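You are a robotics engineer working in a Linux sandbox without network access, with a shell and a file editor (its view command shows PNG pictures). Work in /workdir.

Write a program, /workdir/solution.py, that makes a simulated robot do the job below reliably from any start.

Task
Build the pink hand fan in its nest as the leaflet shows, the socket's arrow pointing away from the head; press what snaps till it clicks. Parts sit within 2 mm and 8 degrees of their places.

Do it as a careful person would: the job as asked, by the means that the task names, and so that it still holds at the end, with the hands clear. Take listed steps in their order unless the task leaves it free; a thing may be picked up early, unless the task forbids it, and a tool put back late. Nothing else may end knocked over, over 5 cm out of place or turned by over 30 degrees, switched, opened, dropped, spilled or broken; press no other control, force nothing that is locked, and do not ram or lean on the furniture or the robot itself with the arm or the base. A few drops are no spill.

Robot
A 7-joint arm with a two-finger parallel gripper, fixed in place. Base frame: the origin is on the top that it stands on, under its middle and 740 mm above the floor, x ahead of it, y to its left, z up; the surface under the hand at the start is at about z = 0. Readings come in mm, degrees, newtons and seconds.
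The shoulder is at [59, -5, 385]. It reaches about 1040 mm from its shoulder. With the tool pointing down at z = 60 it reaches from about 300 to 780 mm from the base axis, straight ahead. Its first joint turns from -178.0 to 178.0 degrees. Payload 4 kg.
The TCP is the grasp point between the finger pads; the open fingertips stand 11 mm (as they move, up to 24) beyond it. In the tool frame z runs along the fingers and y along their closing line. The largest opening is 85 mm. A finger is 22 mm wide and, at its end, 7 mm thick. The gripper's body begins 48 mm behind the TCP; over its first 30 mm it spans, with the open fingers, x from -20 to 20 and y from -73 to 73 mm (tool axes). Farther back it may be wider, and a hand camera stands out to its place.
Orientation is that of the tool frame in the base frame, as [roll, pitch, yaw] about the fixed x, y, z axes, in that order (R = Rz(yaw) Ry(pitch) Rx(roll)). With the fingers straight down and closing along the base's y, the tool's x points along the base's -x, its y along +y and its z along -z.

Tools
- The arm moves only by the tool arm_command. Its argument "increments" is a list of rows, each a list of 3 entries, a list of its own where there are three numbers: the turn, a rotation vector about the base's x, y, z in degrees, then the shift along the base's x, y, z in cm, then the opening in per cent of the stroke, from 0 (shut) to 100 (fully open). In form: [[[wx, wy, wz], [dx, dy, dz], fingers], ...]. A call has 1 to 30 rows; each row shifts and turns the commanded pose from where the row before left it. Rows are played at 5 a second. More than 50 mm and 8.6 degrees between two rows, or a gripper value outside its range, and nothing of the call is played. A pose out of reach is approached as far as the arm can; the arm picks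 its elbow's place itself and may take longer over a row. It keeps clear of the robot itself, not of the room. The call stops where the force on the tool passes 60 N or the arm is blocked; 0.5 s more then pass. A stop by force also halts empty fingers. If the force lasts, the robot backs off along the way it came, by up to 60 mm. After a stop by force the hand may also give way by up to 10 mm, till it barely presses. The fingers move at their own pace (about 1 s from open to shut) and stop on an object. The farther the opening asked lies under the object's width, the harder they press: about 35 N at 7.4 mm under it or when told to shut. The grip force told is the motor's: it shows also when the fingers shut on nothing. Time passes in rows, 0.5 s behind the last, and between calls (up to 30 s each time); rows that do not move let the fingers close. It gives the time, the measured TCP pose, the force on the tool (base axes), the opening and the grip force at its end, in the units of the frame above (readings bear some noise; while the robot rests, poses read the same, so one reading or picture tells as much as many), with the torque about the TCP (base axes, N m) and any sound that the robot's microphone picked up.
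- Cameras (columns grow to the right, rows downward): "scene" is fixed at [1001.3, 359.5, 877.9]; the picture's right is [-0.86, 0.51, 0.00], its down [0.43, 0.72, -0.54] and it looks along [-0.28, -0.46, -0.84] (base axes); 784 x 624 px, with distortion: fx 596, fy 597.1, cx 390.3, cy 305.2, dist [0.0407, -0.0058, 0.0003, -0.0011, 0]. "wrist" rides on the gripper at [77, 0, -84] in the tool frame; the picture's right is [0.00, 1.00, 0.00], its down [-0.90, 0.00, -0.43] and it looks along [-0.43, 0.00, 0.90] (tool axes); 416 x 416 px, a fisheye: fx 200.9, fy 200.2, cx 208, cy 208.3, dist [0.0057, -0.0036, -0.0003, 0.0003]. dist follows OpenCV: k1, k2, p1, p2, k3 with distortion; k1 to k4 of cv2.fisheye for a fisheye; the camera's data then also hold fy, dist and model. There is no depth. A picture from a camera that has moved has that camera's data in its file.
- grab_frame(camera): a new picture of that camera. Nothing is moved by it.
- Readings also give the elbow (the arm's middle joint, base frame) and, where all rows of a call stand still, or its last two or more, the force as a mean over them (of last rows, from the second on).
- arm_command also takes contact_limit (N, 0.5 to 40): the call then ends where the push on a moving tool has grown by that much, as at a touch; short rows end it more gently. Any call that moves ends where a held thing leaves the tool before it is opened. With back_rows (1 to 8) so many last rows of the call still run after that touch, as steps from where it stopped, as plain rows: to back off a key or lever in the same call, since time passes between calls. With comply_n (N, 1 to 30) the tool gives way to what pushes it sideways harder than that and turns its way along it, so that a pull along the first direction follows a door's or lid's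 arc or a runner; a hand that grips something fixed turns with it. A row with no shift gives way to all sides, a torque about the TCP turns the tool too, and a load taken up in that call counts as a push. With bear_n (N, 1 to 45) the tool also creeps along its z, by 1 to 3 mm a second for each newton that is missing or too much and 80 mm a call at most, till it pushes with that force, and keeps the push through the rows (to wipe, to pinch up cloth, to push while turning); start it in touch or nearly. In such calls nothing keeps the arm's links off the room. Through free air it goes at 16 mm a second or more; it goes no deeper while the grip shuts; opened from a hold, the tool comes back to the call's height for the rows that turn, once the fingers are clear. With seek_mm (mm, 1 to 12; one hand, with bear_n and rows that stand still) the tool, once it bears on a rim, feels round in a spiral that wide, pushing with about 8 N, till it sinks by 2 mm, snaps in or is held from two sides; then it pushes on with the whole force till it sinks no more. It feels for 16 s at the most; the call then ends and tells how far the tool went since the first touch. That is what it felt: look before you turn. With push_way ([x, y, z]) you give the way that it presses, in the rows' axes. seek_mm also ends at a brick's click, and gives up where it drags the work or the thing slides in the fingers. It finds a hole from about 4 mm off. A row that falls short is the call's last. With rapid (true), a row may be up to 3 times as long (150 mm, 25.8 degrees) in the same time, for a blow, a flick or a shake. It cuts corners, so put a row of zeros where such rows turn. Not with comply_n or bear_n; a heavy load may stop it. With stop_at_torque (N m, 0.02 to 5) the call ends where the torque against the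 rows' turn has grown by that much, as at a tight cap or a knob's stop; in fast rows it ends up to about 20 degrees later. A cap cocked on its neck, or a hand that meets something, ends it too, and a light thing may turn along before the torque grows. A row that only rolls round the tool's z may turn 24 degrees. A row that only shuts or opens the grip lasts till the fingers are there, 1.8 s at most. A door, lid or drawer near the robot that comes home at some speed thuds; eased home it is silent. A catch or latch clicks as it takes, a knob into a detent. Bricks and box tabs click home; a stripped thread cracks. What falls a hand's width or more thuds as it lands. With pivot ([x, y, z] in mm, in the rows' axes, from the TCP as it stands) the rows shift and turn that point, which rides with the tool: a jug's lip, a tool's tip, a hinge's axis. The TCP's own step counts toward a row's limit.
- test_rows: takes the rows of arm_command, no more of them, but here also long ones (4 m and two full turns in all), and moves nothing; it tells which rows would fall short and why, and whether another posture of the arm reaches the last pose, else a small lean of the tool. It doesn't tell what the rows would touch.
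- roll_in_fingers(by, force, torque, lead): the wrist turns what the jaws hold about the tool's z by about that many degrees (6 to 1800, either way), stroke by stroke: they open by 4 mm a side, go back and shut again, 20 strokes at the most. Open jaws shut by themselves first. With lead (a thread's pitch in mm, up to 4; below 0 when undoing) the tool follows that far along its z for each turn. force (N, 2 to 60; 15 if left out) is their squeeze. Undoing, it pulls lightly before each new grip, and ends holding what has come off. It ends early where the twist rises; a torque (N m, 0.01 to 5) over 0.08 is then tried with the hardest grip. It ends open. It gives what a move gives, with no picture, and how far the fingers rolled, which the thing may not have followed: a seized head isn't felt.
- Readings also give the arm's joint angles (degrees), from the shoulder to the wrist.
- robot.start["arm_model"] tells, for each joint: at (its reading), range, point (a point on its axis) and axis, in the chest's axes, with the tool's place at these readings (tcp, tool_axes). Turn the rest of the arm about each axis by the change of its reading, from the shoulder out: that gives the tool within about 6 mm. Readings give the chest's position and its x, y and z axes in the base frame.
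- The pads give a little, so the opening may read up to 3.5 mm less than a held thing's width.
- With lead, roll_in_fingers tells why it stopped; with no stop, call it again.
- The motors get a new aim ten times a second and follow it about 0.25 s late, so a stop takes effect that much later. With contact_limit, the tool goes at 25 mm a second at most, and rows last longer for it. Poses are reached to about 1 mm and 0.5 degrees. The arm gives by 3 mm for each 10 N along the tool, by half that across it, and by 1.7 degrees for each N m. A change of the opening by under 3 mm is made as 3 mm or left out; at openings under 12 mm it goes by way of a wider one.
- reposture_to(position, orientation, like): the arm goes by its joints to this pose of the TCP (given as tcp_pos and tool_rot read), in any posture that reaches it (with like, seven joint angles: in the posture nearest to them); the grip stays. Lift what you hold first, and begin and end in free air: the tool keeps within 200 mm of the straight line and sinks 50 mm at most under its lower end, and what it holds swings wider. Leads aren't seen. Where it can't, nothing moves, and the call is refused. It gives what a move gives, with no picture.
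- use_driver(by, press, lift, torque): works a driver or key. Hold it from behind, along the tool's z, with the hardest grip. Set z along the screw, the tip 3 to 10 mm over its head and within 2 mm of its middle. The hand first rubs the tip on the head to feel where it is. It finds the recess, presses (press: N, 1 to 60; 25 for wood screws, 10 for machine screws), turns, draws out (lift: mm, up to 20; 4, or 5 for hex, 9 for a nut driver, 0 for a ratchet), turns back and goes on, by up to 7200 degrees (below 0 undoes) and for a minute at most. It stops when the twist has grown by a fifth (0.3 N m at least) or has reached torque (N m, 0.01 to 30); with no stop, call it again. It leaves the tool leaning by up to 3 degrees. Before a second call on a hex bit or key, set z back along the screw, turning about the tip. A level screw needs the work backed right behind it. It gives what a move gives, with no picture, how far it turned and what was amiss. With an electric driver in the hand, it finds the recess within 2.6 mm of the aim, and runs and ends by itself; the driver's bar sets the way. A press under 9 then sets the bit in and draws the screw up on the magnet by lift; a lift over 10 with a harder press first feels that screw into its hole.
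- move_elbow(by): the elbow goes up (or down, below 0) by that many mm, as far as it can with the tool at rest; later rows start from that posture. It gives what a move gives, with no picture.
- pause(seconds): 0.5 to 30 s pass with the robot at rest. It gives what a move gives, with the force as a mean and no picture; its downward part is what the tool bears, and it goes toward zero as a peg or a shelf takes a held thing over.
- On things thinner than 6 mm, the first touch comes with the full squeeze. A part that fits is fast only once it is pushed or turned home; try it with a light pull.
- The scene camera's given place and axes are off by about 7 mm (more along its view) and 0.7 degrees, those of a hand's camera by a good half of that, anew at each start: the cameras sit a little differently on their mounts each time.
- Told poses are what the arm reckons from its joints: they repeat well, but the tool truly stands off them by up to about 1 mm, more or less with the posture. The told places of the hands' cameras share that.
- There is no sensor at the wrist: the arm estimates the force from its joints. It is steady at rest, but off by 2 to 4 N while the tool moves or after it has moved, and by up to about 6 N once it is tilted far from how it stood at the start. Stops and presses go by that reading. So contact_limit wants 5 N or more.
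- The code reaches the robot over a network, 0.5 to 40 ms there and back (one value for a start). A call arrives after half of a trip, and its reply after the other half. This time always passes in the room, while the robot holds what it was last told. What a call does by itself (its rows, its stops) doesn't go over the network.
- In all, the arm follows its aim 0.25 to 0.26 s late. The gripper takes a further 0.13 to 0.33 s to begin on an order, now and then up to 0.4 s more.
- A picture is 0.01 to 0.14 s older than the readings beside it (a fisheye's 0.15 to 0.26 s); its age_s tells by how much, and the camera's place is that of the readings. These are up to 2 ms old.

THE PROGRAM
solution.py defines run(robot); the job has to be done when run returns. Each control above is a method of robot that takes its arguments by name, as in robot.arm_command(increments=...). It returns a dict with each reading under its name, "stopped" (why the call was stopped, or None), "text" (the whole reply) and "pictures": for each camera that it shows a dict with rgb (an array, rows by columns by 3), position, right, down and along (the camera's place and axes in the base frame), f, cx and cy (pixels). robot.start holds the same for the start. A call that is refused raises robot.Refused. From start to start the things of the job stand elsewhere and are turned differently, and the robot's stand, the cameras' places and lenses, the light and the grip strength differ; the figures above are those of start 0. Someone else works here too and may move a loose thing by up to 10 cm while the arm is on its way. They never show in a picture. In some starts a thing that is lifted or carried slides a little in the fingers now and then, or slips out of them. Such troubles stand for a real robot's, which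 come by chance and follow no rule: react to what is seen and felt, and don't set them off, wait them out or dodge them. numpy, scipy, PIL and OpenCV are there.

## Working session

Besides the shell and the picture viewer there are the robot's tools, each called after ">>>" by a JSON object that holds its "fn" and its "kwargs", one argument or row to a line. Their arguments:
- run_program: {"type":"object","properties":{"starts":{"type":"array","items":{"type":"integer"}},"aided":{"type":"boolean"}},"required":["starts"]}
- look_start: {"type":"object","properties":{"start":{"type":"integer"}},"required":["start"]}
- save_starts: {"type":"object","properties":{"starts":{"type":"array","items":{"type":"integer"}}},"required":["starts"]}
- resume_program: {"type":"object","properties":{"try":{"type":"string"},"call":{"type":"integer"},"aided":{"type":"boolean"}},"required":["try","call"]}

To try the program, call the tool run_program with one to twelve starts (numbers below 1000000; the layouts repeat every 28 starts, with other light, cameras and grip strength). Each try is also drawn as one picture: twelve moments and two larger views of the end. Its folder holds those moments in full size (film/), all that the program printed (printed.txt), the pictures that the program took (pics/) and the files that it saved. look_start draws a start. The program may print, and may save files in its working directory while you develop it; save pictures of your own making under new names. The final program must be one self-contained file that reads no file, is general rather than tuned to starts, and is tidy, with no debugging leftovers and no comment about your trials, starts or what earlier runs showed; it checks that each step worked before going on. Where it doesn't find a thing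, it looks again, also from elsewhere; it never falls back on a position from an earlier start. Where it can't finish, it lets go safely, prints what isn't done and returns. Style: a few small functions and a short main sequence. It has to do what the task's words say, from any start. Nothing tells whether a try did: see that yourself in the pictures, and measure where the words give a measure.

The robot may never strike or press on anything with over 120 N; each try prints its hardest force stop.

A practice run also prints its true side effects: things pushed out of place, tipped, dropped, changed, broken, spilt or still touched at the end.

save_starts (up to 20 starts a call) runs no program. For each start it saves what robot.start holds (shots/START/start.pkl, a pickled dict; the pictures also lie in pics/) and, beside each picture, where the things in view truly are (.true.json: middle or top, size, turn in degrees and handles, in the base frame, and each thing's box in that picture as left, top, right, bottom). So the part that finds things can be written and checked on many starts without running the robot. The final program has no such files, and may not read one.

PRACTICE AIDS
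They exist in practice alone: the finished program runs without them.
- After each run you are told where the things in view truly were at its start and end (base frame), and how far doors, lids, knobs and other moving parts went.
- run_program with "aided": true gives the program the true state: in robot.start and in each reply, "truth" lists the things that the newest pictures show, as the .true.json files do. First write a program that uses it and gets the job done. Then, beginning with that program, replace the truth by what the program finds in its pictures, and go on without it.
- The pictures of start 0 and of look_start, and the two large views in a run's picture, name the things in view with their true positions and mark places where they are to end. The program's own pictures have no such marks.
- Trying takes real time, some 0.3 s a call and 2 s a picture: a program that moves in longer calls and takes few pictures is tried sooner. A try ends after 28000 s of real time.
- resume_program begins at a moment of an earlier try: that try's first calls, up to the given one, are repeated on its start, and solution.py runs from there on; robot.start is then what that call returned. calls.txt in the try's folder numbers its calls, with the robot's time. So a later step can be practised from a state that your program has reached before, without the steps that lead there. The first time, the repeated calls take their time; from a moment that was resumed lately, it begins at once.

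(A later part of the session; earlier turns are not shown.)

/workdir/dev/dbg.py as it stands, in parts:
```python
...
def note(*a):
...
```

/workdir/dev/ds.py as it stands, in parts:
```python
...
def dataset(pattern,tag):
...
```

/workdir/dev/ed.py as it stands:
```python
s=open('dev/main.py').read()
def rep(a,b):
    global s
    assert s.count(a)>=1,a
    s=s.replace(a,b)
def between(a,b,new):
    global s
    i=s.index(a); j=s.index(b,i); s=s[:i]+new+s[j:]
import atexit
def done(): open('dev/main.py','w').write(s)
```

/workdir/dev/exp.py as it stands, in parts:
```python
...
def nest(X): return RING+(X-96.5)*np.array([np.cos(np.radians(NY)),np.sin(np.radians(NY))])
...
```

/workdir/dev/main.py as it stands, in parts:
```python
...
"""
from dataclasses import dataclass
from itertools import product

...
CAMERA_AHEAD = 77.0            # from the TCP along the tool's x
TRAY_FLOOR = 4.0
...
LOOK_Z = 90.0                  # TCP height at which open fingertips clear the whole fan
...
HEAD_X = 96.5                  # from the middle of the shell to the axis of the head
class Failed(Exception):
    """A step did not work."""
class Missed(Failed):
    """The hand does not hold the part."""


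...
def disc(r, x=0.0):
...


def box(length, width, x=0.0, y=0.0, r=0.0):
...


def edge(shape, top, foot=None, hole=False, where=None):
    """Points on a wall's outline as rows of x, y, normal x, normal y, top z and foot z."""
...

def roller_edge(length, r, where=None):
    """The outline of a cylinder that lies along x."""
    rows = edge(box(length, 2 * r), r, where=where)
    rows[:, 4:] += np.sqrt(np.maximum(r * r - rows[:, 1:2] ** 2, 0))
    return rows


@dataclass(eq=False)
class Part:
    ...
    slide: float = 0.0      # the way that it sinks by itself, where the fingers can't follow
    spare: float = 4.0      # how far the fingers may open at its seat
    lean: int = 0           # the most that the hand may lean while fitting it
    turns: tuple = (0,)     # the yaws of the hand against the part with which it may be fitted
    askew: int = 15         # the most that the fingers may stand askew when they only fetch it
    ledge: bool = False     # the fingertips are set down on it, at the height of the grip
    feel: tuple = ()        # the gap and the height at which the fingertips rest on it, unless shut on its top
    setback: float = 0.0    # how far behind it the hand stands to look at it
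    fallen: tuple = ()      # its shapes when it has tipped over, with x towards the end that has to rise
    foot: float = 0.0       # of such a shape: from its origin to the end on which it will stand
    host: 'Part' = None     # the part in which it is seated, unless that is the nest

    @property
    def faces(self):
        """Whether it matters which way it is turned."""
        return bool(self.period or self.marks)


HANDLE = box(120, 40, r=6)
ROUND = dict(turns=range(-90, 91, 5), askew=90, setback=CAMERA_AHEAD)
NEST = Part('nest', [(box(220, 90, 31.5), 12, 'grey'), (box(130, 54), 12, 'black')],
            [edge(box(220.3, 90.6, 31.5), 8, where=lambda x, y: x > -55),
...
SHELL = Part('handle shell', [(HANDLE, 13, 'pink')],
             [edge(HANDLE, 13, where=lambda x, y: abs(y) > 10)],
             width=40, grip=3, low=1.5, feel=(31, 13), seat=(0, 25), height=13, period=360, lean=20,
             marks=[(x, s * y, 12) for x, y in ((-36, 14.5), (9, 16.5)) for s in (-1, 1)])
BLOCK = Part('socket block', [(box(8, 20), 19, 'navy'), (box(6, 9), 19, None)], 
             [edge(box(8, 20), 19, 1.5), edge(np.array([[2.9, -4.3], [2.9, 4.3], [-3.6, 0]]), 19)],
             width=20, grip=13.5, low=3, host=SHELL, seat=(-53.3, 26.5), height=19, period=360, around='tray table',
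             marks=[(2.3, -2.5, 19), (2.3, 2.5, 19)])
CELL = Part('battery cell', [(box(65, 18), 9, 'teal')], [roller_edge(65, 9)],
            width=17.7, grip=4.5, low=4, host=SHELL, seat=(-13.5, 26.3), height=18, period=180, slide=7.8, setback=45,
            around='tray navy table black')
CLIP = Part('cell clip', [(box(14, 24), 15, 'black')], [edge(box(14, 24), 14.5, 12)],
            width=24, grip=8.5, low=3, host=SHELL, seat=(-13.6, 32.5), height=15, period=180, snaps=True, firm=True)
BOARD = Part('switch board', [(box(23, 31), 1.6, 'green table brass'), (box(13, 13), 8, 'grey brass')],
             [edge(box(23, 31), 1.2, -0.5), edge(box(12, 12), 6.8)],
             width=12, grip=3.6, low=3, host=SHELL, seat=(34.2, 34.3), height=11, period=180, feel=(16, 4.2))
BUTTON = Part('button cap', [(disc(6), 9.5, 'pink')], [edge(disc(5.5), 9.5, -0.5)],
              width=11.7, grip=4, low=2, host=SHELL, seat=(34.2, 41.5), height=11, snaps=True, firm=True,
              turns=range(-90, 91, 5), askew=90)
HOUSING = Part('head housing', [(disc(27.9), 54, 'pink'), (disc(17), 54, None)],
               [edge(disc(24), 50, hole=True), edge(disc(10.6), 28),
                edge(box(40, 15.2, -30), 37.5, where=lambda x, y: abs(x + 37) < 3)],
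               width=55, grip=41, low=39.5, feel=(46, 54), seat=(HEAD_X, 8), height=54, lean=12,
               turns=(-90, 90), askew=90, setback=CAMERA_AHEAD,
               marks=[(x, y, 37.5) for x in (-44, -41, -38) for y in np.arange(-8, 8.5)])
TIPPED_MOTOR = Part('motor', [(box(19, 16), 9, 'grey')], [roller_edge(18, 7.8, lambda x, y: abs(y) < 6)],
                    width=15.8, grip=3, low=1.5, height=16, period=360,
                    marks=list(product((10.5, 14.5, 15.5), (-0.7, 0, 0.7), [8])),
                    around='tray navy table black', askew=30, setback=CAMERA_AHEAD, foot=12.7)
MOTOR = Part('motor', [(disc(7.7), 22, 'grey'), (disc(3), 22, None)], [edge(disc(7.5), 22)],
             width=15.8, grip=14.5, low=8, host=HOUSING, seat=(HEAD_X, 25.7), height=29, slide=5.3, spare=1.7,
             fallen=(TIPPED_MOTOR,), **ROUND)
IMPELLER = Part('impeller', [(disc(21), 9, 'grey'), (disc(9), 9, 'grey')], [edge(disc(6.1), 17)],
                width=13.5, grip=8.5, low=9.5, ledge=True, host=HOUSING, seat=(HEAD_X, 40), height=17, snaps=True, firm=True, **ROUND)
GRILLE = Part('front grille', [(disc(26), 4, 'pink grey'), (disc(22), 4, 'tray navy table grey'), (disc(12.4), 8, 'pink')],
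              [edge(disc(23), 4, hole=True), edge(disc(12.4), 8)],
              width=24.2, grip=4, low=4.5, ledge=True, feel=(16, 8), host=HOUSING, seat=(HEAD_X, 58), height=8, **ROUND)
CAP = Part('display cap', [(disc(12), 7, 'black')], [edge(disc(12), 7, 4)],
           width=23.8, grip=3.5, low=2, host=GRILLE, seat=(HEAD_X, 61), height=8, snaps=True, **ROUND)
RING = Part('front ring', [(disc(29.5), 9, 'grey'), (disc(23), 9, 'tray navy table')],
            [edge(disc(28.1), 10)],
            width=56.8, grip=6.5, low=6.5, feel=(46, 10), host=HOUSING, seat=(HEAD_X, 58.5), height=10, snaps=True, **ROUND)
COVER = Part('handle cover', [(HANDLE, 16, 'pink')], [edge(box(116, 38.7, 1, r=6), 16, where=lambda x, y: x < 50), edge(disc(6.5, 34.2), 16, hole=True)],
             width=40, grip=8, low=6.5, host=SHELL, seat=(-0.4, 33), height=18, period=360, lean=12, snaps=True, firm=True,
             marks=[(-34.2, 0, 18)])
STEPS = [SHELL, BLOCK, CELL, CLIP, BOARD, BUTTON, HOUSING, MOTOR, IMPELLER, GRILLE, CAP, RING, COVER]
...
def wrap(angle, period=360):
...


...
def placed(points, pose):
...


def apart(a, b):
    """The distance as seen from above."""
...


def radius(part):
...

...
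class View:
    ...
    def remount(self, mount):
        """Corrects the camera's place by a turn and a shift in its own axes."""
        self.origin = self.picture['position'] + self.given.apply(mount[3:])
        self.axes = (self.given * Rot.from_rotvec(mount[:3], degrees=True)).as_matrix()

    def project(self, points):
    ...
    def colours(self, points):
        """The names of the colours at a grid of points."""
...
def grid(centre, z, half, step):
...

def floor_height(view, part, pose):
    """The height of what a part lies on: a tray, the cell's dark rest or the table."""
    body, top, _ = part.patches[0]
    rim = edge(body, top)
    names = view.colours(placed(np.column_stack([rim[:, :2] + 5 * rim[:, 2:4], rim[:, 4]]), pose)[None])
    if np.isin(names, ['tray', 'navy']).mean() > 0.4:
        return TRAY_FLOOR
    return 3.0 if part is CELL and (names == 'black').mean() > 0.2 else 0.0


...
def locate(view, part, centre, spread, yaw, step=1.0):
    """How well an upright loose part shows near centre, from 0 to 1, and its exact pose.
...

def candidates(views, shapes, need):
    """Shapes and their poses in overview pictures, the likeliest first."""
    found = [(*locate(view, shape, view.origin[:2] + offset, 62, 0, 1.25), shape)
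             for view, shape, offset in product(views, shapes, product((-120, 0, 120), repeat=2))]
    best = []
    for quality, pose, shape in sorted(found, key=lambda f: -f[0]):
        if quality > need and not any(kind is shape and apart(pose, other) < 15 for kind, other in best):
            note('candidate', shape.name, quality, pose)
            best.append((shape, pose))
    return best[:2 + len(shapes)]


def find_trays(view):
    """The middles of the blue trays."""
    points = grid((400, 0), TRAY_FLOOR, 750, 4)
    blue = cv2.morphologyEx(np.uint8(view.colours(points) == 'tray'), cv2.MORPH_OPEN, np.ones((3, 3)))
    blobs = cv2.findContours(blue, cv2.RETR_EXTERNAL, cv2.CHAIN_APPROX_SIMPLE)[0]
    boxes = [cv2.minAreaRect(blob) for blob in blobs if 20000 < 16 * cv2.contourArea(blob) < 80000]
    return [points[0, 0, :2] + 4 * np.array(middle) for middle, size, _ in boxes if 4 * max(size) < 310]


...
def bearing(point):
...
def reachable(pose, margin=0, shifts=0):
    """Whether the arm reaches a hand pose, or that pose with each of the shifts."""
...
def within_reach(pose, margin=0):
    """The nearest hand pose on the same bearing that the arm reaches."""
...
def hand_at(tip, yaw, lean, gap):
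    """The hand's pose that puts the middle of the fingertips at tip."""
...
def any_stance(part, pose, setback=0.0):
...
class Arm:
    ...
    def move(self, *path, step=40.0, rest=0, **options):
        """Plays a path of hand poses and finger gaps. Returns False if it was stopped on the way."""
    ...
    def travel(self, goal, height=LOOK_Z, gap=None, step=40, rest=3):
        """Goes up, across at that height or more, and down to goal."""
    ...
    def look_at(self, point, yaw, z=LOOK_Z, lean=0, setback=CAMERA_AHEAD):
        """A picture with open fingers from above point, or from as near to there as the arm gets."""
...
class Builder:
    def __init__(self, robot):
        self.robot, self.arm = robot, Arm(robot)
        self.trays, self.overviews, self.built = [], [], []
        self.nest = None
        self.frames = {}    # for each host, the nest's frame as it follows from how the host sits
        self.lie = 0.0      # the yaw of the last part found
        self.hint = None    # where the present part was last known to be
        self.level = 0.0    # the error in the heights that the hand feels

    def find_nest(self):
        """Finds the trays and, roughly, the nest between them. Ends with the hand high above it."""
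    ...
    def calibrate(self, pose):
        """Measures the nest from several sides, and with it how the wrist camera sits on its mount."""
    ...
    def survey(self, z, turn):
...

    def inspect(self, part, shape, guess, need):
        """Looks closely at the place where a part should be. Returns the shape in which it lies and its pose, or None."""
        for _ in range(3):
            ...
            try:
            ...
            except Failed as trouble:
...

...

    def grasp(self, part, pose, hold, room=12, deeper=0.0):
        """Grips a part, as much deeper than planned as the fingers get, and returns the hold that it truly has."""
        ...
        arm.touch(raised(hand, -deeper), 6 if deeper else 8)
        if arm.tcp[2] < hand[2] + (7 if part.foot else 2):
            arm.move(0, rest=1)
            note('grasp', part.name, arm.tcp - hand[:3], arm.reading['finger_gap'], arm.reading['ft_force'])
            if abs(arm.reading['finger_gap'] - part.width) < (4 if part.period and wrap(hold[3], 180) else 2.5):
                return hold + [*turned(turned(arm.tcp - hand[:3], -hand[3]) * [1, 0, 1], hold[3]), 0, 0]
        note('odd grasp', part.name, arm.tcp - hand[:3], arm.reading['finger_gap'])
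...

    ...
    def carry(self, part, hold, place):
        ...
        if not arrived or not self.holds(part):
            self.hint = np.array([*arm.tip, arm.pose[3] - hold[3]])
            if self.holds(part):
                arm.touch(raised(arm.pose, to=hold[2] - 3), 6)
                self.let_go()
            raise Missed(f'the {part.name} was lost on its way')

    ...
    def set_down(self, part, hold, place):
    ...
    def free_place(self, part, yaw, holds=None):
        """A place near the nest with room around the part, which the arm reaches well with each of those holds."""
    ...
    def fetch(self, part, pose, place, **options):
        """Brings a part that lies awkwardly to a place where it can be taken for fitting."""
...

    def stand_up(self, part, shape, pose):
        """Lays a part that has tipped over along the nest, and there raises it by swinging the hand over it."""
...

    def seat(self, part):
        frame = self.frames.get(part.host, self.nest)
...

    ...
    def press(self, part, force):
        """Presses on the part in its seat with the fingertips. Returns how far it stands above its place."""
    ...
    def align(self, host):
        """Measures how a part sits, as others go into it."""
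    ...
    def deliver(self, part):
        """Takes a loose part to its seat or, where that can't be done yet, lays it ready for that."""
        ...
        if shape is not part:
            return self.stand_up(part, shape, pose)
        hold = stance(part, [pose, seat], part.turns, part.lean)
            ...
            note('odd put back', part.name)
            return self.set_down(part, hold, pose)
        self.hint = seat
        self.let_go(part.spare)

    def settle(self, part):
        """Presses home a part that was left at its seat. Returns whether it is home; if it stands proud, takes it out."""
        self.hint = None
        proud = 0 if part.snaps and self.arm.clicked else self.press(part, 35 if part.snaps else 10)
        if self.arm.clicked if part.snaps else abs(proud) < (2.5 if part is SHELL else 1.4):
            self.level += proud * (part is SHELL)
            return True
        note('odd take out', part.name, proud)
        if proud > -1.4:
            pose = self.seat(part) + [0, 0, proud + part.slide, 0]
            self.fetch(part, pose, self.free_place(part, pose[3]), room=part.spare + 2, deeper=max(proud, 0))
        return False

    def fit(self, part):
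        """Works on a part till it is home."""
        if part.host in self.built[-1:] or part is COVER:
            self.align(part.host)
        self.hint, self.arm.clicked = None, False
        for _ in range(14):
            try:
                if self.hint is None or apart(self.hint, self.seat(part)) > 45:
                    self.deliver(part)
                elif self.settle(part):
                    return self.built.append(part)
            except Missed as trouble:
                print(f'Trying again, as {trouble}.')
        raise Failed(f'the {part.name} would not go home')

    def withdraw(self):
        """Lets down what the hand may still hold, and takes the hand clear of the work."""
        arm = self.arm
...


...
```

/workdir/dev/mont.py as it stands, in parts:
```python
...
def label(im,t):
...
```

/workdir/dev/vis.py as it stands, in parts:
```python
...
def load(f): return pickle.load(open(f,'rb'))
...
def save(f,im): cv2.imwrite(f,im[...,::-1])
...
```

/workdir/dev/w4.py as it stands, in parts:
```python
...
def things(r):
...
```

```bash
cd /workdir && cat > dev/e6.py <<'E'
exec(open('dev/ed.py').read())
rep("from dataclasses import dataclass\n","from dataclasses import dataclass, replace\n")
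between("    fallen: tuple = ()","    host: 'Part'","    fallen: bool = False    # this is no more than the rough outline of a part that lies anyhow\n")
between("def roller_edge","@dataclass",'''def roller_edge(length, r):
    """The outline of a cylinder that lies along x."""
    rows = edge(box(length, 2 * r), r)
    rows[:, 4:] += np.sqrt(np.maximum(r * r - rows[:, 1:2] ** 2, 0))
    return rows


''')
between("TIPPED_MOTOR = Part","MOTOR = Part('motor', [(disc(7.7)","")
rep("             fallen=(TIPPED_MOTOR,), **ROUND)","             **ROUND)")
rep("(disc(22), 4, 'tray navy table grey')","(disc(22), 4, 'tray navy table grey black')")
rep("(disc(23), 9, 'tray navy table')]","(disc(23), 9, 'tray navy table black')]")
rep('''        return bool(self.period or self.marks)
''','''        return bool(self.period or self.marks)

    @property
    def colour(self):
        return self.patches[0][2].split()[0]
''')
between("def candidates(","def find_trays",'''def candidates(views, part, need):
    """The likeliest poses of an upright part in overview pictures."""
    found = [locate(view, part, view.origin[:2] + offset, 62, 0, 1.25)
             for view, offset in product(views, product((-120, 0, 120), repeat=2))]
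    best = []
    for quality, pose in sorted(found, key=lambda f: -f[0]):
        if quality > need and all(apart(pose, other) > 15 for other in best):
            note('candidate', part.name, quality, pose)
            best.append(pose)
    return best[:3]


def lumps(view, part, centre, spread):
    """Patches of a part's colour and size on open ground: for each a rough shape and its pose."""
    size, thickness = max(2 * radius(part), part.height), min(part.width, part.height)
    points = grid(centre, 2 + thickness / 2, spread + size, 1)
    names = view.colours(points)
    own = cv2.morphologyEx(np.uint8(names == part.colour), cv2.MORPH_OPEN, np.ones((2, 2)), anchor=(0, 0))
    found = []
    for blob in cv2.findContours(own, cv2.RETR_EXTERNAL, cv2.CHAIN_APPROX_SIMPLE)[0]:
        middle, (length, width), yaw = cv2.minAreaRect(blob)
        if width > length:
            length, width, yaw = width, length, yaw + 90
        if 0.6 * size < length < 1.3 * size + 4 and width > 0.6 * thickness:
            grip = max(thickness / 2 - 10, 1.5)
            shape = replace(part, patches=[(box(length, width), thickness, part.colour)], width=width, grip=grip, low=grip,
                            height=size, period=180, askew=15, ledge=False, setback=CAMERA_AHEAD, fallen=True)
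            pose = np.array([*(points[0, 0, :2] + middle), 0, yaw])
            pose[2] = floor_height(view, shape, pose)
            if apart(pose, centre) < spread and np.isin(surroundings(view, shape, pose), ['tray', 'navy', 'table']).mean() > 0.4:
                found.append((shape, pose))
    return found


''')
between("def floor_height","    if np.isin(names, ['tray', 'navy'])",'''def surroundings(view, part, pose):
    """The colours all round a part."""
    rim = edge(*part.patches[0][:2])
    return view.colours(placed(np.column_stack([rim[:, :2] + 5 * rim[:, 2:4], rim[:, 4]]), pose)[None])


def floor_height(view, part, pose):
    """The height of what a part lies on: a tray, the cell's dark rest or the table."""
    names = surroundings(view, part, pose)
''')
rep("return 3.0 if part is CELL and","return 3.0 if part is CELL and")
rep('''        self.level = 0.0    # the error''','''        self.upsets = 0     # how many tries with it have failed since it fell or was rolled over, the fall included
        self.bench = None   # the free place on which it is rolled over
        self.rolls = 0
        self.level = 0.0    # the error''')
between("    def inspect(self","    def grasp(self",'''    def strays(self, view, part, centre, spread):
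        """What may be a fallen part, the nearest first: lumps that are neither the fan nor another part."""
        others = [other for other in STEPS[STEPS.index(part) + 1:] if other.colour == part.colour]
        return [(shape, pose) for shape, pose in sorted(lumps(view, part, centre, spread), key=lambda f: apart(f[1], centre))
                if apart(pose, placed(np.linspace([-45, 0, 0], [HEAD_X, 0, 0]), self.nest)).min() > 30
                and all(locate(view, other, pose, 8, 0)[0] < 0.55 for other in others)]

    def inspect(self, part, guess, need):
        """Looks closely where a part should be. Returns the shape in which it lies and its pose, or None."""
        shape = part
        for _ in range(3):
            guess = np.array([*guess[:2], TRAY_FLOOR, self.lie + wrap(guess[3] - self.lie, 180) * bool(part.period)])
            try:
                turn, lean = any_stance(part, guess, shape.setback)[3:]
                view = self.arm.look_at(guess, guess[3] + turn, LOOK_Z + 10 * (part is HOUSING), lean,
                                        shape.setback - 24 * np.sin(np.radians(lean)))
            except Failed as trouble:
                note('odd', trouble)
                return None
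            quality, pose = locate(view, part, guess, 35, self.lie)
            note('fit', part.name, quality, pose)
            found = [(part, pose)] if quality > need else []
            if self.upsets > (2 if found else 0):
                found = self.strays(view, part, guess, 45) + found
                note('odd strays', part.name, *[np.r_[p, 2 * s.patches[0][0].max(0)] for s, p in found])
            if not found:
                return None
            shape, pose = found[0]
            if apart(pose, guess) < 15:
                return shape, pose
            guess = pose

    def guesses(self, part):
        """Places to look at, each with how well the part has to show there. Takes new overviews as needed."""
        if self.hint is not None:
            yield self.hint, 0.47
        if not self.upsets:
            yield from ((pose, 0.47) for pose in candidates(self.overviews, part, 0.42))
        for z, turn, need in ((150, 0, 0.47), (190, 25, 0.35), (150, -25, 0.35)):
            self.survey(z, turn)
            yield from ((pose, need) for pose in candidates(self.overviews, part, need - 0.08))
            self.upsets = max(self.upsets, z > 150)
            for view in self.overviews * bool(self.upsets):
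                yield from ((pose, need) for _, pose in self.strays(view, part, view.origin, 200)[:2])

    def find(self, part):
        """The shape in which a loose part lies, and its pose."""
        for guess, need in self.guesses(part):
            found = self.inspect(part, guess, need)
            if found:
                self.hint, self.lie = found[1], found[1][3]
                return found
        raise Failed(f'the {part.name} was not found')

''')
rep("(7 if part.foot else 2)","(7 if part.fallen else 2)")
rep('''            if abs(arm.reading['finger_gap'] - part.width) < (4 if part.period and wrap(hold[3], 180) else 2.5):
''','''            if part.fallen and arm.reading['finger_gap'] > 5:
                part.width = arm.reading['finger_gap']
            if abs(arm.reading['finger_gap'] - part.width) < (4 if part.period and wrap(hold[3], 180) else 2.5):
''')
rep('''            self.hint = np.array([*arm.tip, arm.pose[3] - hold[3]])
''','''            self.hint, self.upsets = np.array([*arm.tip, arm.pose[3] - hold[3]]), 0
''')
rep('''            raise Missed(f'the {part.name} was lost on its way')''','''            raise Lost(f'the {part.name} was lost on its way')''')
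rep('''    """The hand does not hold the part."""
''','''    """A try did not work, but another may."""


class Lost(Missed):
    """The part has left the hand."""
''')
rep("self.hint, self.upsets = np.array([*arm.tip, arm.pose[3] - hold[3]]), 0","self.hint = np.array([*arm.tip, arm.pose[3] - hold[3]])")
between("    def stand_up(self","    def seat(self",'''    def roll_over(self, part, shape, pose):
        """Brings a fallen part to a free place or, once it lies there, rolls it over by swinging the hand."""
        length = np.ptp(shape.patches[0][0][:, 0])
        leans = (-58, 45) if part.height < radius(part) else (-48, 30)
        lying = hand_at([7, 0, shape.grip + 9], 0, leans[0], shape.width)
        standing = hand_at([0, 0, max(length / 2 - 7, 10)], 0, leans[1], shape.width)
        if self.bench is None:
            yaw = self.nest[3] + 180 * (abs(wrap(self.nest[3] - bearing(self.nest))) > 45)
            self.bench = self.free_place(shape, yaw, (lying, standing))
        period = 180 if length > 1.2 * shape.width else 90
        pose[3] = self.bench[3] + wrap(pose[3] - self.bench[3], period) * bool(part.period or period == 180)
        if apart(pose, self.bench) > 30 or abs(pose[3] - self.bench[3]) > 25 or radius(part) > 31:
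            return self.fetch(shape, pose, self.bench)
        self.rolls += 1
        if self.rolls % 5 == 4 and period == 90:
            return self.fetch(shape, pose + [0, 0, 0, 90], self.bench)
        self.grasp(shape, pose, lying)
        self.set_down(shape, standing, self.bench)
        self.arm.move(within_reach([*self.arm.pose[:2], 130, self.arm.pose[3], 0]))
        self.upsets = 1

''')
rep("return self.stand_up(part, shape, pose)","return self.roll_over(part, shape, pose)")
rep('''            return self.set_down(part, hold, pose)
''','''            self.set_down(part, hold, pose)
            raise Missed(f'the {part.name} stuck above its seat')
''')
between("    def settle(self","    def withdraw",'''    def settle(self, part):
        """Presses home a part that was left at its seat. If it stands proud, takes it out again."""
        self.hint = None
        proud = 0 if part.snaps and self.arm.clicked else self.press(part, 35 if part.snaps else 10)
        if self.arm.clicked if part.snaps else abs(proud) < (2.5 if part is SHELL else 1.4):
            self.level += proud * (part is SHELL)
            return self.built.append(part)
        note('odd take out', part.name, proud)
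        if proud > -1.4:
            pose = self.seat(part) + [0, 0, proud + part.slide, 0]
            self.fetch(part, pose, self.free_place(part, pose[3]), room=part.spare + 2, deeper=max(proud, 0))
        raise Missed(f'the {part.name} was not in its place')

    def fit(self, part):
        """Works on a part till it is home."""
        if part.host in self.built[-1:] or part is COVER:
            self.align(part.host)
        self.hint, self.bench, self.upsets, self.rolls, self.arm.clicked = None, None, 0, 0, False
        for _ in range(24):
            try:
                if self.hint is None or apart(self.hint, self.seat(part)) > 45:
                    self.deliver(part)
                else:
                    return self.settle(part)
            except Missed as trouble:
                print(f'Trying again, as {trouble}.')
                self.upsets = 1 if isinstance(trouble, Lost) else self.upsets + bool(self.upsets)
        raise Failed(f'the {part.name} would not go home')

''')
done()
E
python dev/e6.py && cat > dev/x5.py <<'E'

def _truth(b,part):
    NAMES={SHELL:'ribbed handle shell',BLOCK:'charging socket block',CELL:'fan battery cell',CLIP:'cell clip',BOARD:'switch board',BUTTON:'button cap',HOUSING:'head housing',MOTOR:'small motor',IMPELLER:'loose impeller',GRILLE:'front grille',CAP:'display cap',RING:'front ring',COVER:'handle cover'}
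    for l in b.robot.log[::-1]:
        if l[0]!='note':
            t=l[3].get('truth') or []; t=t['things'] if isinstance(t,dict) else t
            for x in t:
                if x['name']==NAMES[part]: return x
def _run(robot):
    """overturns each part near the nest, then lets the program set it upright and puts it back"""
    b=Builder(robot); b.calibrate(b.find_nest()); arm=b.arm
    rng=np.random.default_rng(int(abs(robot.start['tcp_pos'][0])*10))
    for part in _PARTS:
        b.hint,b.bench,b.upsets,b.rolls=None,None,0,0
        try:
            shape,home=b.find(part)
            hold=b.grasp(part,home,any_stance(part,home))
            p=placed([rng.uniform(-60,160),rng.choice([-1,1,1])*rng.uniform(70,110),0],b.nest)
            for _ in range(200):
                hand=np.array([*p[:2],rng.uniform(75,100),b.nest[3]+180*rng.integers(2)+rng.uniform(-20,20),-rng.uniform(55,72)])
                if reachable(hand,10) and abs(wrap(hand[3]-bearing(hand)))<140: break
                p=placed([rng.uniform(-60,160),rng.choice([-1,1,1])*rng.uniform(70,110),0],b.nest)
            arm.travel(np.r_[hand[:2],120,hand[3],0],120); arm.move(hand,rest=1); arm.move(part.width+8,rest=3)
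            b.hint=np.array([*arm.tip,hand[3]]); b.upsets=1
            arm.move(within_reach([*hand[:2],130,hand[3],0]))
            out=[]
            for k in range(12):
                try:
                    shape,pose=b.find(part); t=_truth(b,part)
                    note('case',part.name,shape is part,t['tilt'],pose,t['centre'])
                    out.append(f"{'U' if shape is part else 'L'}{t['tilt']}"+('!' if apart(pose,t['centre'])>12 else ''))
                    if shape is not part: b.roll_over(part,shape,pose)
                    elif t['tilt']>30 and part is not CELL: b.upsets=3
                    else:
                        b.fetch(part,pose,home); out.append('ok'); break
                except Missed as e:
                    out.append('lost' if isinstance(e,Lost) else 'miss'); b.upsets=1 if isinstance(e,Lost) else b.upsets+1
        except Failed as e: out.append(str(e)+str(_truth(b,part) and (_truth(b,part)['centre'],_truth(b,part)['tilt'])))
        print(part.name,*out)
E
(cat dev/main.py dev/dbg.py dev/x5.py; echo "_PARTS=[GRILLE,MOTOR,CAP,RING,IMPELLER,BUTTON,BLOCK,CLIP,BOARD,HOUSING]") > solution.py; python -c "import ast;ast.parse(open('solution.py').read())"
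```

```text
(no output)
```

>>> {"fn": "run_program", "kwargs": {
  "starts": [0,2,13],
  "aided": true
}}

```text
start 0: the program ran to its end; ended at 1789 s after 730 calls; force stops 1, the hardest at 60 N; side effects: none; picture: runs/037_start0/film.png
truly, at the start (base frame, mm): ribbed handle shell middle [688.0, -318.0, 11.0], turned 93.0 degrees; charging socket block middle [693.0, -428.0, 14.0], turned 93.0 degrees; fan battery cell middle [514.0, -111.0, 9.0], turned 78.0 degrees; switch board middle [618.0, -277.0, 10.0], turned 93.0 degrees; head housing middle [778.0, 170.0, 31.0], turned 94.0 degrees; small motor middle [787.0, 266.0, 19.0], turned 94.0 degrees; front grille middle [649.0, 149.0, 8.0], turned 94.0 degrees; cell clip middle [621.0, -347.0, 11.0], turned 93.0 degrees; button cap middle [624.0, -416.0, 10.0], turned 93.0 degrees; loose impeller middle [723.0, 248.0, 12.0], turned 94.0 degrees; display cap middle [714.0, 156.0, 8.0], turned 94.0 degrees; front ring middle [640.0, 239.0, 9.0], turned 94.0 degrees; handle cover middle [556.0, -349.0, 13.0], turned 93.0 degrees; hand fan leaflet middle [341.0, -136.0, 133.0], turned 89.0 degrees; handle parts tray middle [624.0, -346.0, 7.0], turned 93.0 degrees
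truly, at the end (base frame, mm): ribbed handle shell middle [688.0, -318.0, 11.0], turned 93.0 degrees; fan battery cell middle [512.0, -111.0, 9.0], turned 81.0 degrees; switch board middle [589.0, -138.0, 7.0], turned -85.0 degrees; head housing middle [768.0, 175.0, 31.0], turned 31.0 degrees; small motor middle [756.0, 246.0, 19.0], turned -24.0 degrees; front grille middle [650.0, 149.0, 8.0], turned -85.0 degrees; cell clip middle [501.0, -185.0, 12.0], turned -90.0 degrees; button cap middle [626.0, -416.0, 10.0], turned 171.0 degrees; loose impeller middle [526.0, -17.0, 8.0], turned 42.0 degrees; display cap middle [577.0, -80.0, 4.0], turned 117.0 degrees; front ring middle [640.0, 238.0, 9.0], turned -17.0 degrees; handle cover middle [556.0, -350.0, 13.0], turned 93.0 degrees; head parts tray middle [712.0, 199.0, 7.0], turned 94.0 degrees
front grille U0 ok
motor U0 ok
display cap U0 ok the display cap could not be gripped([714.0, 156.0, 8.0], 0)
front ring U15 miss U15 miss L15 L0 U180 L180 L180 U0 ok
impeller L180! miss L180 L180! miss L180! miss L180 miss L180! miss L180 miss L180 L180! miss L180! miss L180 L180! miss
button cap U90 L90 L90 L90 U180 L180 L180 L180 L180 U90 L90 U0 ok
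socket block L90! miss L90! miss L90! L90 miss L90 miss L90 miss L90 miss L90 miss L90 miss L90 miss L90 miss L90 miss
cell clip U180 U180 U180 U180 U180 L180 L179 U90 L90 L90 L90 U90
switch board the switch board was not found([589.0, -138.0, 7.0], 6)
head housing L21 lost U0 ok

start 2: the program ran to its end; ended at 1672 s after 610 calls; force stops 0; side effects: none; picture: runs/037_start2/film.png
truly, at the start (base frame, mm): ribbed handle shell middle [700.0, -273.0, 11.0], turned 89.0 degrees; charging socket block middle [697.0, -383.0, 14.0], turned 89.0 degrees; fan battery cell middle [459.0, -76.0, 9.0], turned 76.0 degrees; switch board middle [633.0, -226.0, 10.0], turned 89.0 degrees; head housing middle [695.0, 241.0, 31.0], turned 102.0 degrees; small motor middle [691.0, 336.0, 19.0], turned 102.0 degrees; front grille middle [570.0, 202.0, 8.0], turned 102.0 degrees; cell clip middle [631.0, -296.0, 11.0], turned 89.0 degrees; button cap middle [630.0, -366.0, 10.0], turned 89.0 degrees; loose impeller middle [630.0, 311.0, 12.0], turned 102.0 degrees; display cap middle [634.0, 217.0, 8.0], turned 102.0 degrees; front ring middle [549.0, 290.0, 9.0], turned 102.0 degrees; handle cover middle [566.0, -294.0, 13.0], turned 89.0 degrees; hand fan leaflet middle [304.0, -78.0, 133.0], turned 85.0 degrees
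truly, at the end (base frame, mm): ribbed handle shell middle [700.0, -273.0, 11.0], turned 89.0 degrees; charging socket block middle [690.0, -380.0, 14.0], turned 78.0 degrees; fan battery cell middle [459.0, -76.0, 9.0], turned 76.0 degrees; switch board middle [633.0, -225.0, 10.0], turned 93.0 degrees; head housing middle [695.0, 242.0, 31.0], turned 101.0 degrees; small motor middle [689.0, 336.0, 19.0], turned -121.0 degrees; front grille middle [510.0, 135.0, 11.0], turned 87.0 degrees; cell clip middle [629.0, -294.0, 11.0], turned -87.0 degrees; button cap middle [670.0, 41.0, 6.0], turned 174.0 degrees; loose impeller middle [453.0, -193.0, 8.0], turned 106.0 degrees; display cap middle [633.0, 217.0, 8.0], turned 102.0 degrees; front ring middle [547.0, 289.0, 9.0], turned -140.0 degrees; handle cover middle [566.0, -294.0, 13.0], turned 89.0 degrees; head parts tray middle [624.0, 259.0, 7.0], turned 102.0 degrees; boxed wrist strap middle [284.0, 296.0, 14.0], turned 90.0 degrees; boxed wrist strap middle [286.0, 347.0, 14.0], turned 89.0 degrees
front grille L19 miss L19 miss L19 miss L19 miss L19 miss L19 miss L19 miss L19 miss L20 miss L20 miss L20 miss L20 miss
motor U0 ok
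display cap U0 ok the display cap could not be gripped([634.0, 217.0, 8.0], 0)
front ring U5 ok
impeller the impeller was not found([453.0, -193.0, 8.0], 180)
button cap U90 L90 miss L90 miss L90 miss L90 miss L90 miss L90 miss L90 miss L90 miss L90 miss L90 miss L90 miss
socket block L90 L90 L180 U179 L179 U90 L90 U0 ok
cell clip L90 L90 U90 L90 L90 U0 ok
switch board L144 L144 L146 L144 L144 L144 L144 L146 L146 L146 U0 ok
head housing U0 ok

start 13: the program ran to its end; ended at 1460 s after 550 calls; force stops 0; side effects: none; picture: runs/037_start13/film.png
truly, at the start (base frame, mm): ribbed handle shell middle [704.0, -220.0, 11.0], turned 92.0 degrees; charging socket block middle [708.0, -330.0, 14.0], turned 92.0 degrees; fan battery cell middle [562.0, -43.0, 12.0], turned 90.0 degrees; switch board middle [635.0, -177.0, 10.0], turned 92.0 degrees; head housing middle [706.0, 249.0, 31.0], turned 72.0 degrees; small motor middle [749.0, 334.0, 19.0], turned 72.0 degrees; front grille middle [578.0, 278.0, 8.0], turned 72.0 degrees; cell clip middle [637.0, -247.0, 11.0], turned 92.0 degrees; button cap middle [640.0, -317.0, 10.0], turned 92.0 degrees; loose impeller middle [683.0, 342.0, 12.0], turned 72.0 degrees; display cap middle [640.0, 259.0, 8.0], turned 72.0 degrees; front ring middle [603.0, 364.0, 9.0], turned 72.0 degrees; handle cover middle [572.0, -250.0, 13.0], turned 92.0 degrees; hand fan leaflet middle [383.0, 15.0, 133.0], turned 89.0 degrees; handle parts tray middle [640.0, -247.0, 7.0], turned 92.0 degrees
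truly, at the end (base frame, mm): ribbed handle shell middle [704.0, -220.0, 11.0], turned 92.0 degrees; charging socket block middle [708.0, -330.0, 14.0], turned 92.0 degrees; fan battery cell middle [562.0, -43.0, 12.0], turned 90.0 degrees; switch board middle [635.0, -177.0, 10.0], turned 92.0 degrees; head housing middle [707.0, 246.0, 31.0], turned 77.0 degrees; small motor middle [576.0, 110.0, 8.0], turned -178.0 degrees; front grille middle [614.0, -32.0, 10.0], turned -114.0 degrees; cell clip middle [637.0, -247.0, 11.0], turned 92.0 degrees; button cap middle [578.0, 29.0, 6.0], turned 37.0 degrees; loose impeller middle [530.0, 78.0, 8.0], turned -18.0 degrees; display cap middle [641.0, 259.0, 8.0], turned 72.0 degrees; front ring middle [588.0, 94.0, 13.0], turned 43.0 degrees; handle cover middle [572.0, -250.0, 13.0], turned 92.0 degrees; handle parts tray middle [640.0, -247.0, 7.0], turned 92.0 degrees; hand fan leaflet middle [376.0, 14.0, 133.0], turned 90.0 degrees
front grille L156 miss L156 miss L156 miss L156 miss L156 miss L156 miss L156 miss L156 miss L156 miss L156 miss L156 miss L156 miss
motor L90 L90 L90 L90 L90 L90 L90 L90 L90 L90 L90 L90
display cap L90 L90 L90 L90 L90 L90 L90 L90 L90 L90 L90 L90 the display cap could not be gripped([641.0, 259.0, 8.0], 0)
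front ring L15! L15! L15! L15! lost L15 miss U15 miss L15 miss L15 miss L15 miss L15 miss L15 miss L15 miss
impeller L15! L15! L15! L15! lost L15 miss U15 miss L15 miss L15 miss L15 miss L15 miss L15 miss L15 miss the impeller was not found([529.0, 54.0, 22.0], 78)
n, LOOK_Z + 10 * (part is HOUSING), lean,
                            shape.setback - 24 * np.sin(np.radians(lean)))
  File "solution.py", line 656, in look_at
    if not self.travel(goal, gap=STROKE):
           ~~~~~~~~~~~^^^^^^^^^^^^^^^^^^
  File "solution.py", line 614, in travel
    return self.move(*path, step=step, rest=rest)
           ~~~~~~~~~^^^^^^^^^^^^^^^^^^^^^^^^^^^^^
  File "solution.py", line 596, in move
    self.reading = self.robot.arm_command(increments=rows[i:i + 30], **options)
                   ~~~~~~~~~~~~~~~~~~~~~~^^^^^^^^^^^^^^^^^^^^^^^^^^^^^^^^^^^^^^
  File "solution.py", line 992, in call
    out=f(**k); s.n+=1
           ~~~~~~~~~~~~^^
Refused: row 2 steps farther than a row can; nothing moved
```

```bash
cd /workdir && tail -12 runs/037_start13/log.txt | cut -c1-260; echo; sed -n 1,75p runs/037_start13/log.txt | cut -c1-200 | sed -n '8,30p'; grep -n "case motor" runs/037_start13/log.txt | head -3
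```

```text
 526 carried button cap None 12.00
 530 odd unwind True
 535 fit button cap 0.72 [579.0 28.99 0.00 90.00]
 535 case button cap True 90 [579.0 28.99 0.00 90.00] [579.0 30.00 6.00]
 537 fit button cap 0.77 [578.9 29.48 0.00 90.00]
 537 odd strays button cap [578.0 28.99 0.00 90.00 14.00 12.00] [578.9 29.48 0.00 90.00 12.00 12.00]
 537 case button cap False 90 [578.0 28.99 0.00 90.00] [579.0 30.00 6.00]
 540 grasp button cap [0.82 -0.78 -0.03] 12.00 [-0.80 0.70 0.50]
 542 carried button cap None 12.00
 546 odd unwind True
 549 STOP the arm was blocked (upper arm on something outside); the commanded pose is now the measured one
cpu 18

  38 fit front grille 0.00 [614.6 -31.73 0.00 0.00]
  38 odd strays front grille [613.8 -32.48 0.00 45.00 53.03 50.91]
  38 case front grille False 156 [613.8 -32.48 0.00 45.00] [614.0 -32.00 10.00]
  40 free place [68.20 113.9 0.00] 64.31 51.04
  42 odd grasp front grille [2.56 -0.12 19.25] 63.60
  45 fit front grille 0.00 [613.8 -32.48 0.00 0.00]
  45 odd strays front grille [613.1 -32.73 0.00 45.00 52.33 51.62]
  45 case front grille False 156 [613.1 -32.73 0.00 45.00] [614.0 -32.00 10.00]
  47 odd grasp front grille [3.81 -0.57 19.57] 64.40
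  50 fit front grille 0.00 [614.1 -31.73 0.00 0.00]
  50 odd strays front grille [613.6 -32.73 0.00 36.87 52.00 51.80]
  50 case front grille False 156 [613.6 -32.73 0.00 36.87] [614.0 -32.00 10.00]
  52 odd grasp front grille [1.81 -0.47 20.10] 64.40
  55 fit front grille 0.00 [614.6 -31.73 0.00 0.00]
  55 odd strays front grille [614.6 -32.73 0.00 90.00 54.00 50.00]
  55 case front grille False 156 [614.6 -32.73 0.00 90.00] [614.0 -32.00 10.00]
  57 odd grasp front grille [3.51 -0.97 19.90] 62.40
  60 fit front grille 0.00 [614.6 -31.73 0.00 0.00]
  60 odd strays front grille [613.4 -33.02 0.00 118.6 52.35 51.24]
  60 case front grille False 156 [613.4 -33.02 0.00 118.6] [614.0 -32.00 10.00]
  62 odd grasp front grille [3.71 0.22 19.71] 63.60
  66 fit front grille 0.00 [614.4 -32.02 0.00 0.00]
  66 odd strays front grille [613.5 -32.60 0.00 119.7 52.71 50.48]
65: 117 case motor False 90 [563.2 28.47 0.00 75.96] [565.0 30.00 8.00]
71: 129 case motor False 90 [575.1 90.30 0.00 90.00] [576.0 92.00 8.00]
79: 145 case motor False 90 [575.6 108.8 0.00 90.00] [576.0 110.0 8.00]
```

View /workdir/runs/037_start13/film.png

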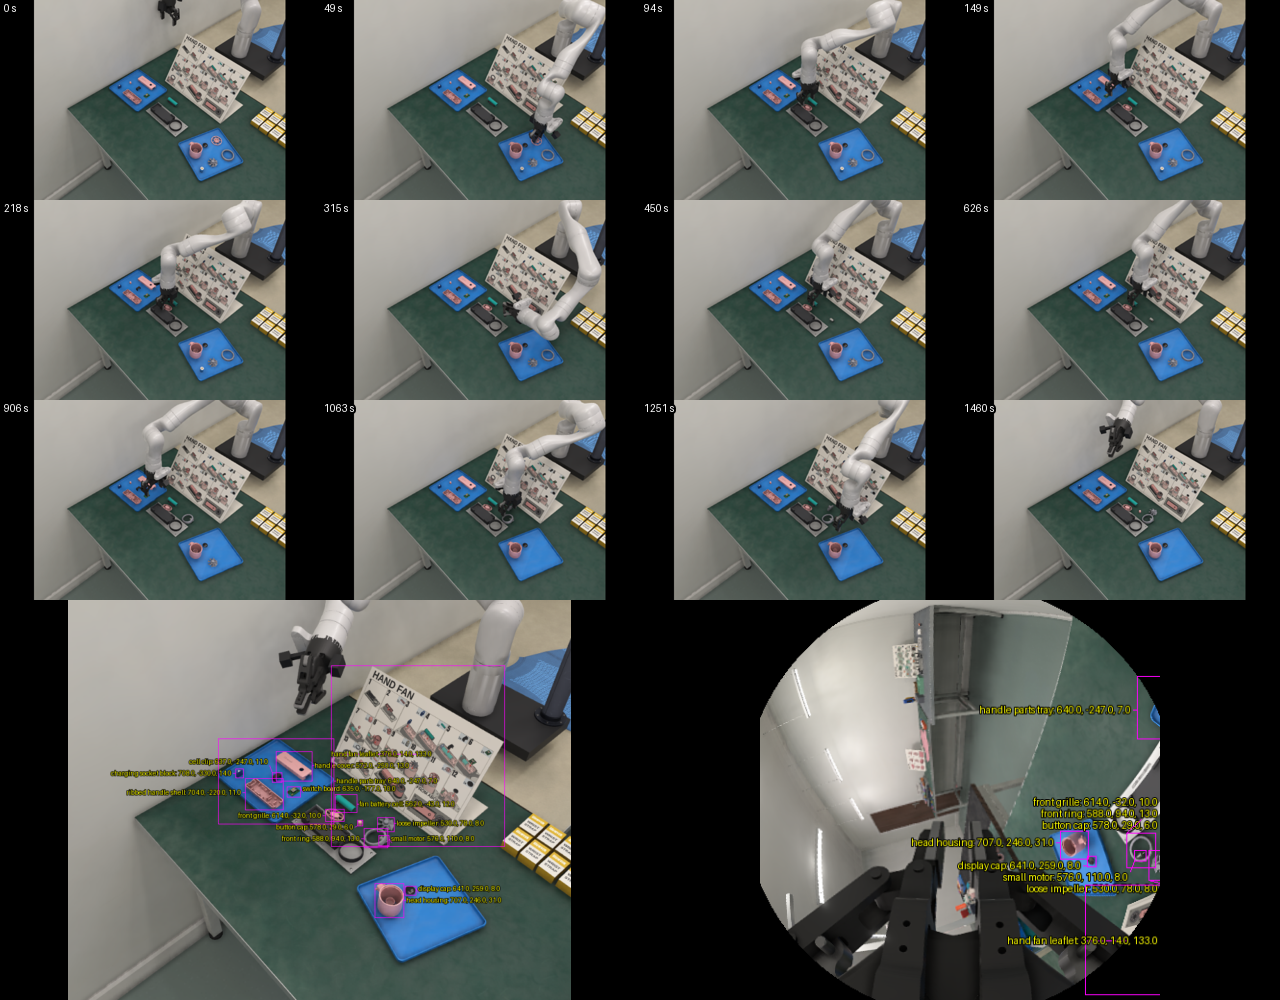

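```bash
cd /workdir && sed -n '65,100p' runs/037_start13/log.txt | cut -c1-170; grep -c "odd unwind" runs/037_start*/log.txt; grep -h STOP runs/037_start*/log.txt | cut -c6-110 | sed 's/row [0-9]*/row/' | sort | uniq -c; cat > /tmp/m.py <<'E'
exec(open('dev/ds.py').read())
L=load('runs/037_start13/log.pkl')
for l in L:
    if l[0]!='note' and l[0]!='grab_frame' and 129<=l[1]<=146: r=l[3]; t=things(r).get('small motor'); print(l[1],l[0][:5],r['tcp_pos'],r['tool_rot'],np.round(r['joint angles']),r['finger_gap'],r['ft_force'],t and (t['centre'],t['tilt'],t['yaw']))
E
python /tmp/m.py
```

```text
 117 case motor False 90 [563.2 28.47 0.00 75.96] [565.0 30.00 8.00]
 119 free place [102.2 89.82 0.00] 42.39 28.79
 122 grasp motor [-0.06 1.43 0.31] 15.60 [0.70 1.40 0.30]
 124 carried motor None 15.60
 129 fit motor 0.31 [575.8 91.90 0.00 75.96]
 129 odd strays motor [575.1 90.30 0.00 90.00 24.00 13.00]
 129 case motor False 90 [575.1 90.30 0.00 90.00] [576.0 92.00 8.00]
 132 grasp motor [0.72 0.32 -0.22] 15.60 [0.40 0.40 0.30]
 134 carried motor None 15.60
 138 odd unwind True
 143 fit motor 0.29 [577.7 113.0 0.00 90.00]
 143 odd strays motor [576.1 108.8 0.00 90.00 25.00 13.00]
 145 fit motor 0.26 [577.3 110.6 0.00 90.00]
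 145 odd strays motor [575.6 108.8 0.00 90.00 24.00 13.00]
 145 case motor False 90 [575.6 108.8 0.00 90.00] [576.0 110.0 8.00]
 148 grasp motor [0.92 -0.38 0.38] 16.00 [1.30 -0.20 1.20]
 150 carried motor None 16.00
 154 odd unwind True
 159 fit motor 0.19 [574.5 112.6 0.00 90.00]
 159 odd strays motor [576.1 108.8 0.00 90.00 25.00 13.00]
 161 fit motor 0.32 [576.4 114.3 0.00 90.00]
 161 odd strays motor [575.6 111.8 0.00 90.00 18.00 13.00]
 161 case motor False 90 [575.6 111.8 0.00 90.00] [576.0 110.0 8.00]
 164 grasp motor [0.72 -0.38 -0.02] 15.60 [1.20 0.40 1.60]
 166 carried motor None 15.60
 170 odd unwind True
 175 fit motor 0.42 [579.4 111.9 0.00 90.00]
 175 odd strays motor [578.2 111.3 0.00 85.91 18.60 14.25]
 177 fit motor 0.44 [579.0 112.9 0.00 90.00]
 177 odd strays motor [577.8 109.5 0.00 80.54 20.71 14.30]
 177 case motor False 90 [577.8 109.5 0.00 80.54] [578.0 109.0 8.00]
 180 grasp motor [1.77 0.46 0.09] 15.60 [0.30 0.20 0.80]
 182 carried motor None 15.60
 186 odd unwind True
 191 fit motor 0.33 [576.2 111.8 0.00 80.54]
 191 odd strays motor [575.1 110.8 0.00 90.00 19.00 13.00]
runs/037_start0/log.txt:7
runs/037_start13/log.txt:15
runs/037_start2/log.txt:6
      1 STOP stopped in row: the arm was blocked (upper arm on something outside); the commanded pose is now t
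      1 STOP stopped in row: the force on the tool passed its limit at 60 N (the readings are from after the s
      1 STOP the arm was blocked (upper arm on something outside); the commanded pose is now the measured one
130 arm_c [576.3, 101.7, 59.6] [179.4, -48.0, -89.4] [  23.   76.  -22.   64. -121.  -87.   27.] 25.2 [0.0, 0.4, -0.2] ([576.0, 92.0, 8.0], 90, 180.0)
131 arm_c [575.8, 101.3, 26.3] [179.4, -48.0, -89.4] [  23.   80.  -22.   62. -120.  -85.   26.] 25.2 [0.3, 0.3, 0.2] ([576.0, 92.0, 8.0], 90, 180.0)
132 arm_c [575.8, 101.3, 26.2] [179.4, -48.0, -89.4] [  23.   80.  -22.   62. -120.  -85.   26.] 15.6 [0.4, 0.4, 0.3] ([576.0, 92.0, 8.0], 90, -180.0)
133 arm_c [575.9, 100.8, 80.9] [179.4, -47.9, -89.3] [  22.   74.  -23.   65. -122.  -88.   28.] 15.6 [0.3, -0.3, -1.3] ([576.0, 92.0, 63.0], 90, -180.0)
134 arm_c [575.9, 78.1, 81.1] [180.0, 29.7, -89.7] [ -39.   76.  -61.   89. -138.  -46.   67.] 15.6 [0.8, 0.7, -1.8] ([576.0, 94.0, 69.0], 168, -147.0)
135 arm_c [575.9, 77.9, 26.9] [180.0, 29.7, -89.7] [ -38.   81.  -58.   88. -134.  -42.   68.] 15.6 [0.0, -0.3, -0.6] ([576.0, 94.0, 14.0], 168, -147.0)
136 arm_c [575.8, 77.9, 26.8] [180.0, 29.7, -89.7] [ -38.   81.  -58.   88. -134.  -42.   68.] 19.6 [-0.3, -0.3, -1.4] ([576.0, 110.0, 8.0], 90, -179.0)
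137 arm_c [576.0, 77.9, 56.9] [-179.9, 29.6, -89.6] [ -39.   78.  -60.   89. -136.  -44.   67.] 19.6 [1.4, 1.0, -2.2] ([576.0, 110.0, 8.0], 90, -179.0)
138 arm_c [576.0, 77.8, 129.9] [-179.8, 0.3, -89.8] [ -18.   58.  -48.   89. -130.  -56.   44.] 19.6 [0.8, -0.3, -2.3] ([576.0, 110.0, 8.0], 90, -179.0)
139 arm_c [576.1, 77.9, 370.4] [-179.8, 0.2, -89.8] [ -20.   42.  -59.   70. -145.  -85.   56.] 19.6 [0.0, 0.3, -1.8] ([576.0, 110.0, 8.0], 90, -179.0)
140 arm_c [653.2, -16.0, 368.9] [179.8, 0.3, -99.8] [ -21.   50.  -54.   51. -142.  -93.   62.] 19.6 [-0.6, 0.4, -1.4] ([576.0, 110.0, 8.0], 90, -179.0)
141 repos [653.3, -15.6, 369.0] [179.8, 0.1, 90.0] [  6.  42.  18.  53. -12.  87.  98.] 19.6 [0.5, 1.2, -0.8] ([576.0, 110.0, 8.0], 90, -179.0)
142 arm_c [574.9, 11.6, 89.8] [-179.8, -0.2, 90.0] [ 10.  51.  14.  92. -18.  39. 104.] 84.8 [0.3, -0.5, -0.4] ([576.0, 110.0, 8.0], 90, -179.0)
144 arm_c [575.7, 32.0, 89.9] [-179.8, -0.2, 90.0] [ 12.  52.  14.  92. -18.  39. 102.] 84.8 [-0.3, -0.5, -1.9] ([576.0, 110.0, 8.0], 90, -179.0)
146 arm_c [576.3, 118.9, 59.3] [-179.9, -48.0, -90.1] [  26.   77.  -18.   61. -125.  -86.   28.] 25.6 [0.3, 0.2, -0.8] ([576.0, 110.0, 8.0], 90, -179.0)
```

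```bash
cd /workdir && sed -n 1,30p dev/off.py; cat > dev/gal.py <<'E'
exec(open('dev/ds.py').read())
ims=[];seen=set()
for run,o,n,part,tp,mk in dataset(sys.argv[1],'fit'):
    t=things(o).get(NAMES[part])
    if t is None or (len(sys.argv)>2 and part.name not in sys.argv[2]): continue
    if apart(o['cam']['position'],t['centre'])>40: continue
    key=(run,part.name,round(t['tilt']/15),t['centre'][2]>0 and round(t['centre'][2]/3),round(t['centre'][0]/60))
    if key in seen or t['tilt']==0 and apart(t['centre'],(0,0))>0 and not any(x[0]=='case' for x in o['notes']): continue
    seen.add(key); v=mk()
    half=max(22,radius(part)*1.5+6); c=v.project(np.array(t['centre'],float)); x0,y0=c-half; k=90/half
    im=cv2.warpAffine(v.rgb.clip(0,255).astype(np.uint8),np.array([[k,0,-x0*k],[0,k,-y0*k]]),(180,180),flags=cv2.INTER_CUBIC)
    ims.append((STEPS.index(part),label(im,f"{run[9:]}/{o['n']} t{t['tilt']} q{n[2]:.2f}")))
ims.sort(key=lambda x:x[0]); save('v/a.png',mgrid([i for _,i in ims],9)); print(len(ims))
E
python dev/gal.py 037
```

```text
import sys,pickle,json,glob,os,time; sys.path.insert(0,'dev')
exec(open('dev/main.py').read()); exec(open('dev/dbg.py').read())
from mont import label,grid as mgrid,save,load
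np.set_printoptions(suppress=True,linewidth=200,precision=2)
def oldview(f,mount):
    p=load(f); return View(p,dict(tcp_pos=p['tcp'],tool_rot=p['rot'],finger_gap=p['gap']),mount,np.ones(3))
PAL={'':(0,0,0),'table':(0,90,40),'tray':(0,110,255),'pink':(255,150,170),'navy':(70,0,160),'teal':(0,255,230),'green':(90,255,0),'black':(60,60,60),'grey':(220,220,220),'brass':(255,200,0)}
def paint(names):
    im=np.zeros(names.shape+(3,),np.uint8)
    for k,c in PAL.items(): im[names==k]=c
    return im
def topview(v,c,z,half,step):
    P=grid(c,z,half,step); return np.hstack([v.sample(v.project(P)).clip(0,255).astype(np.uint8),paint(v.colours(P))])[::-1]
20
```

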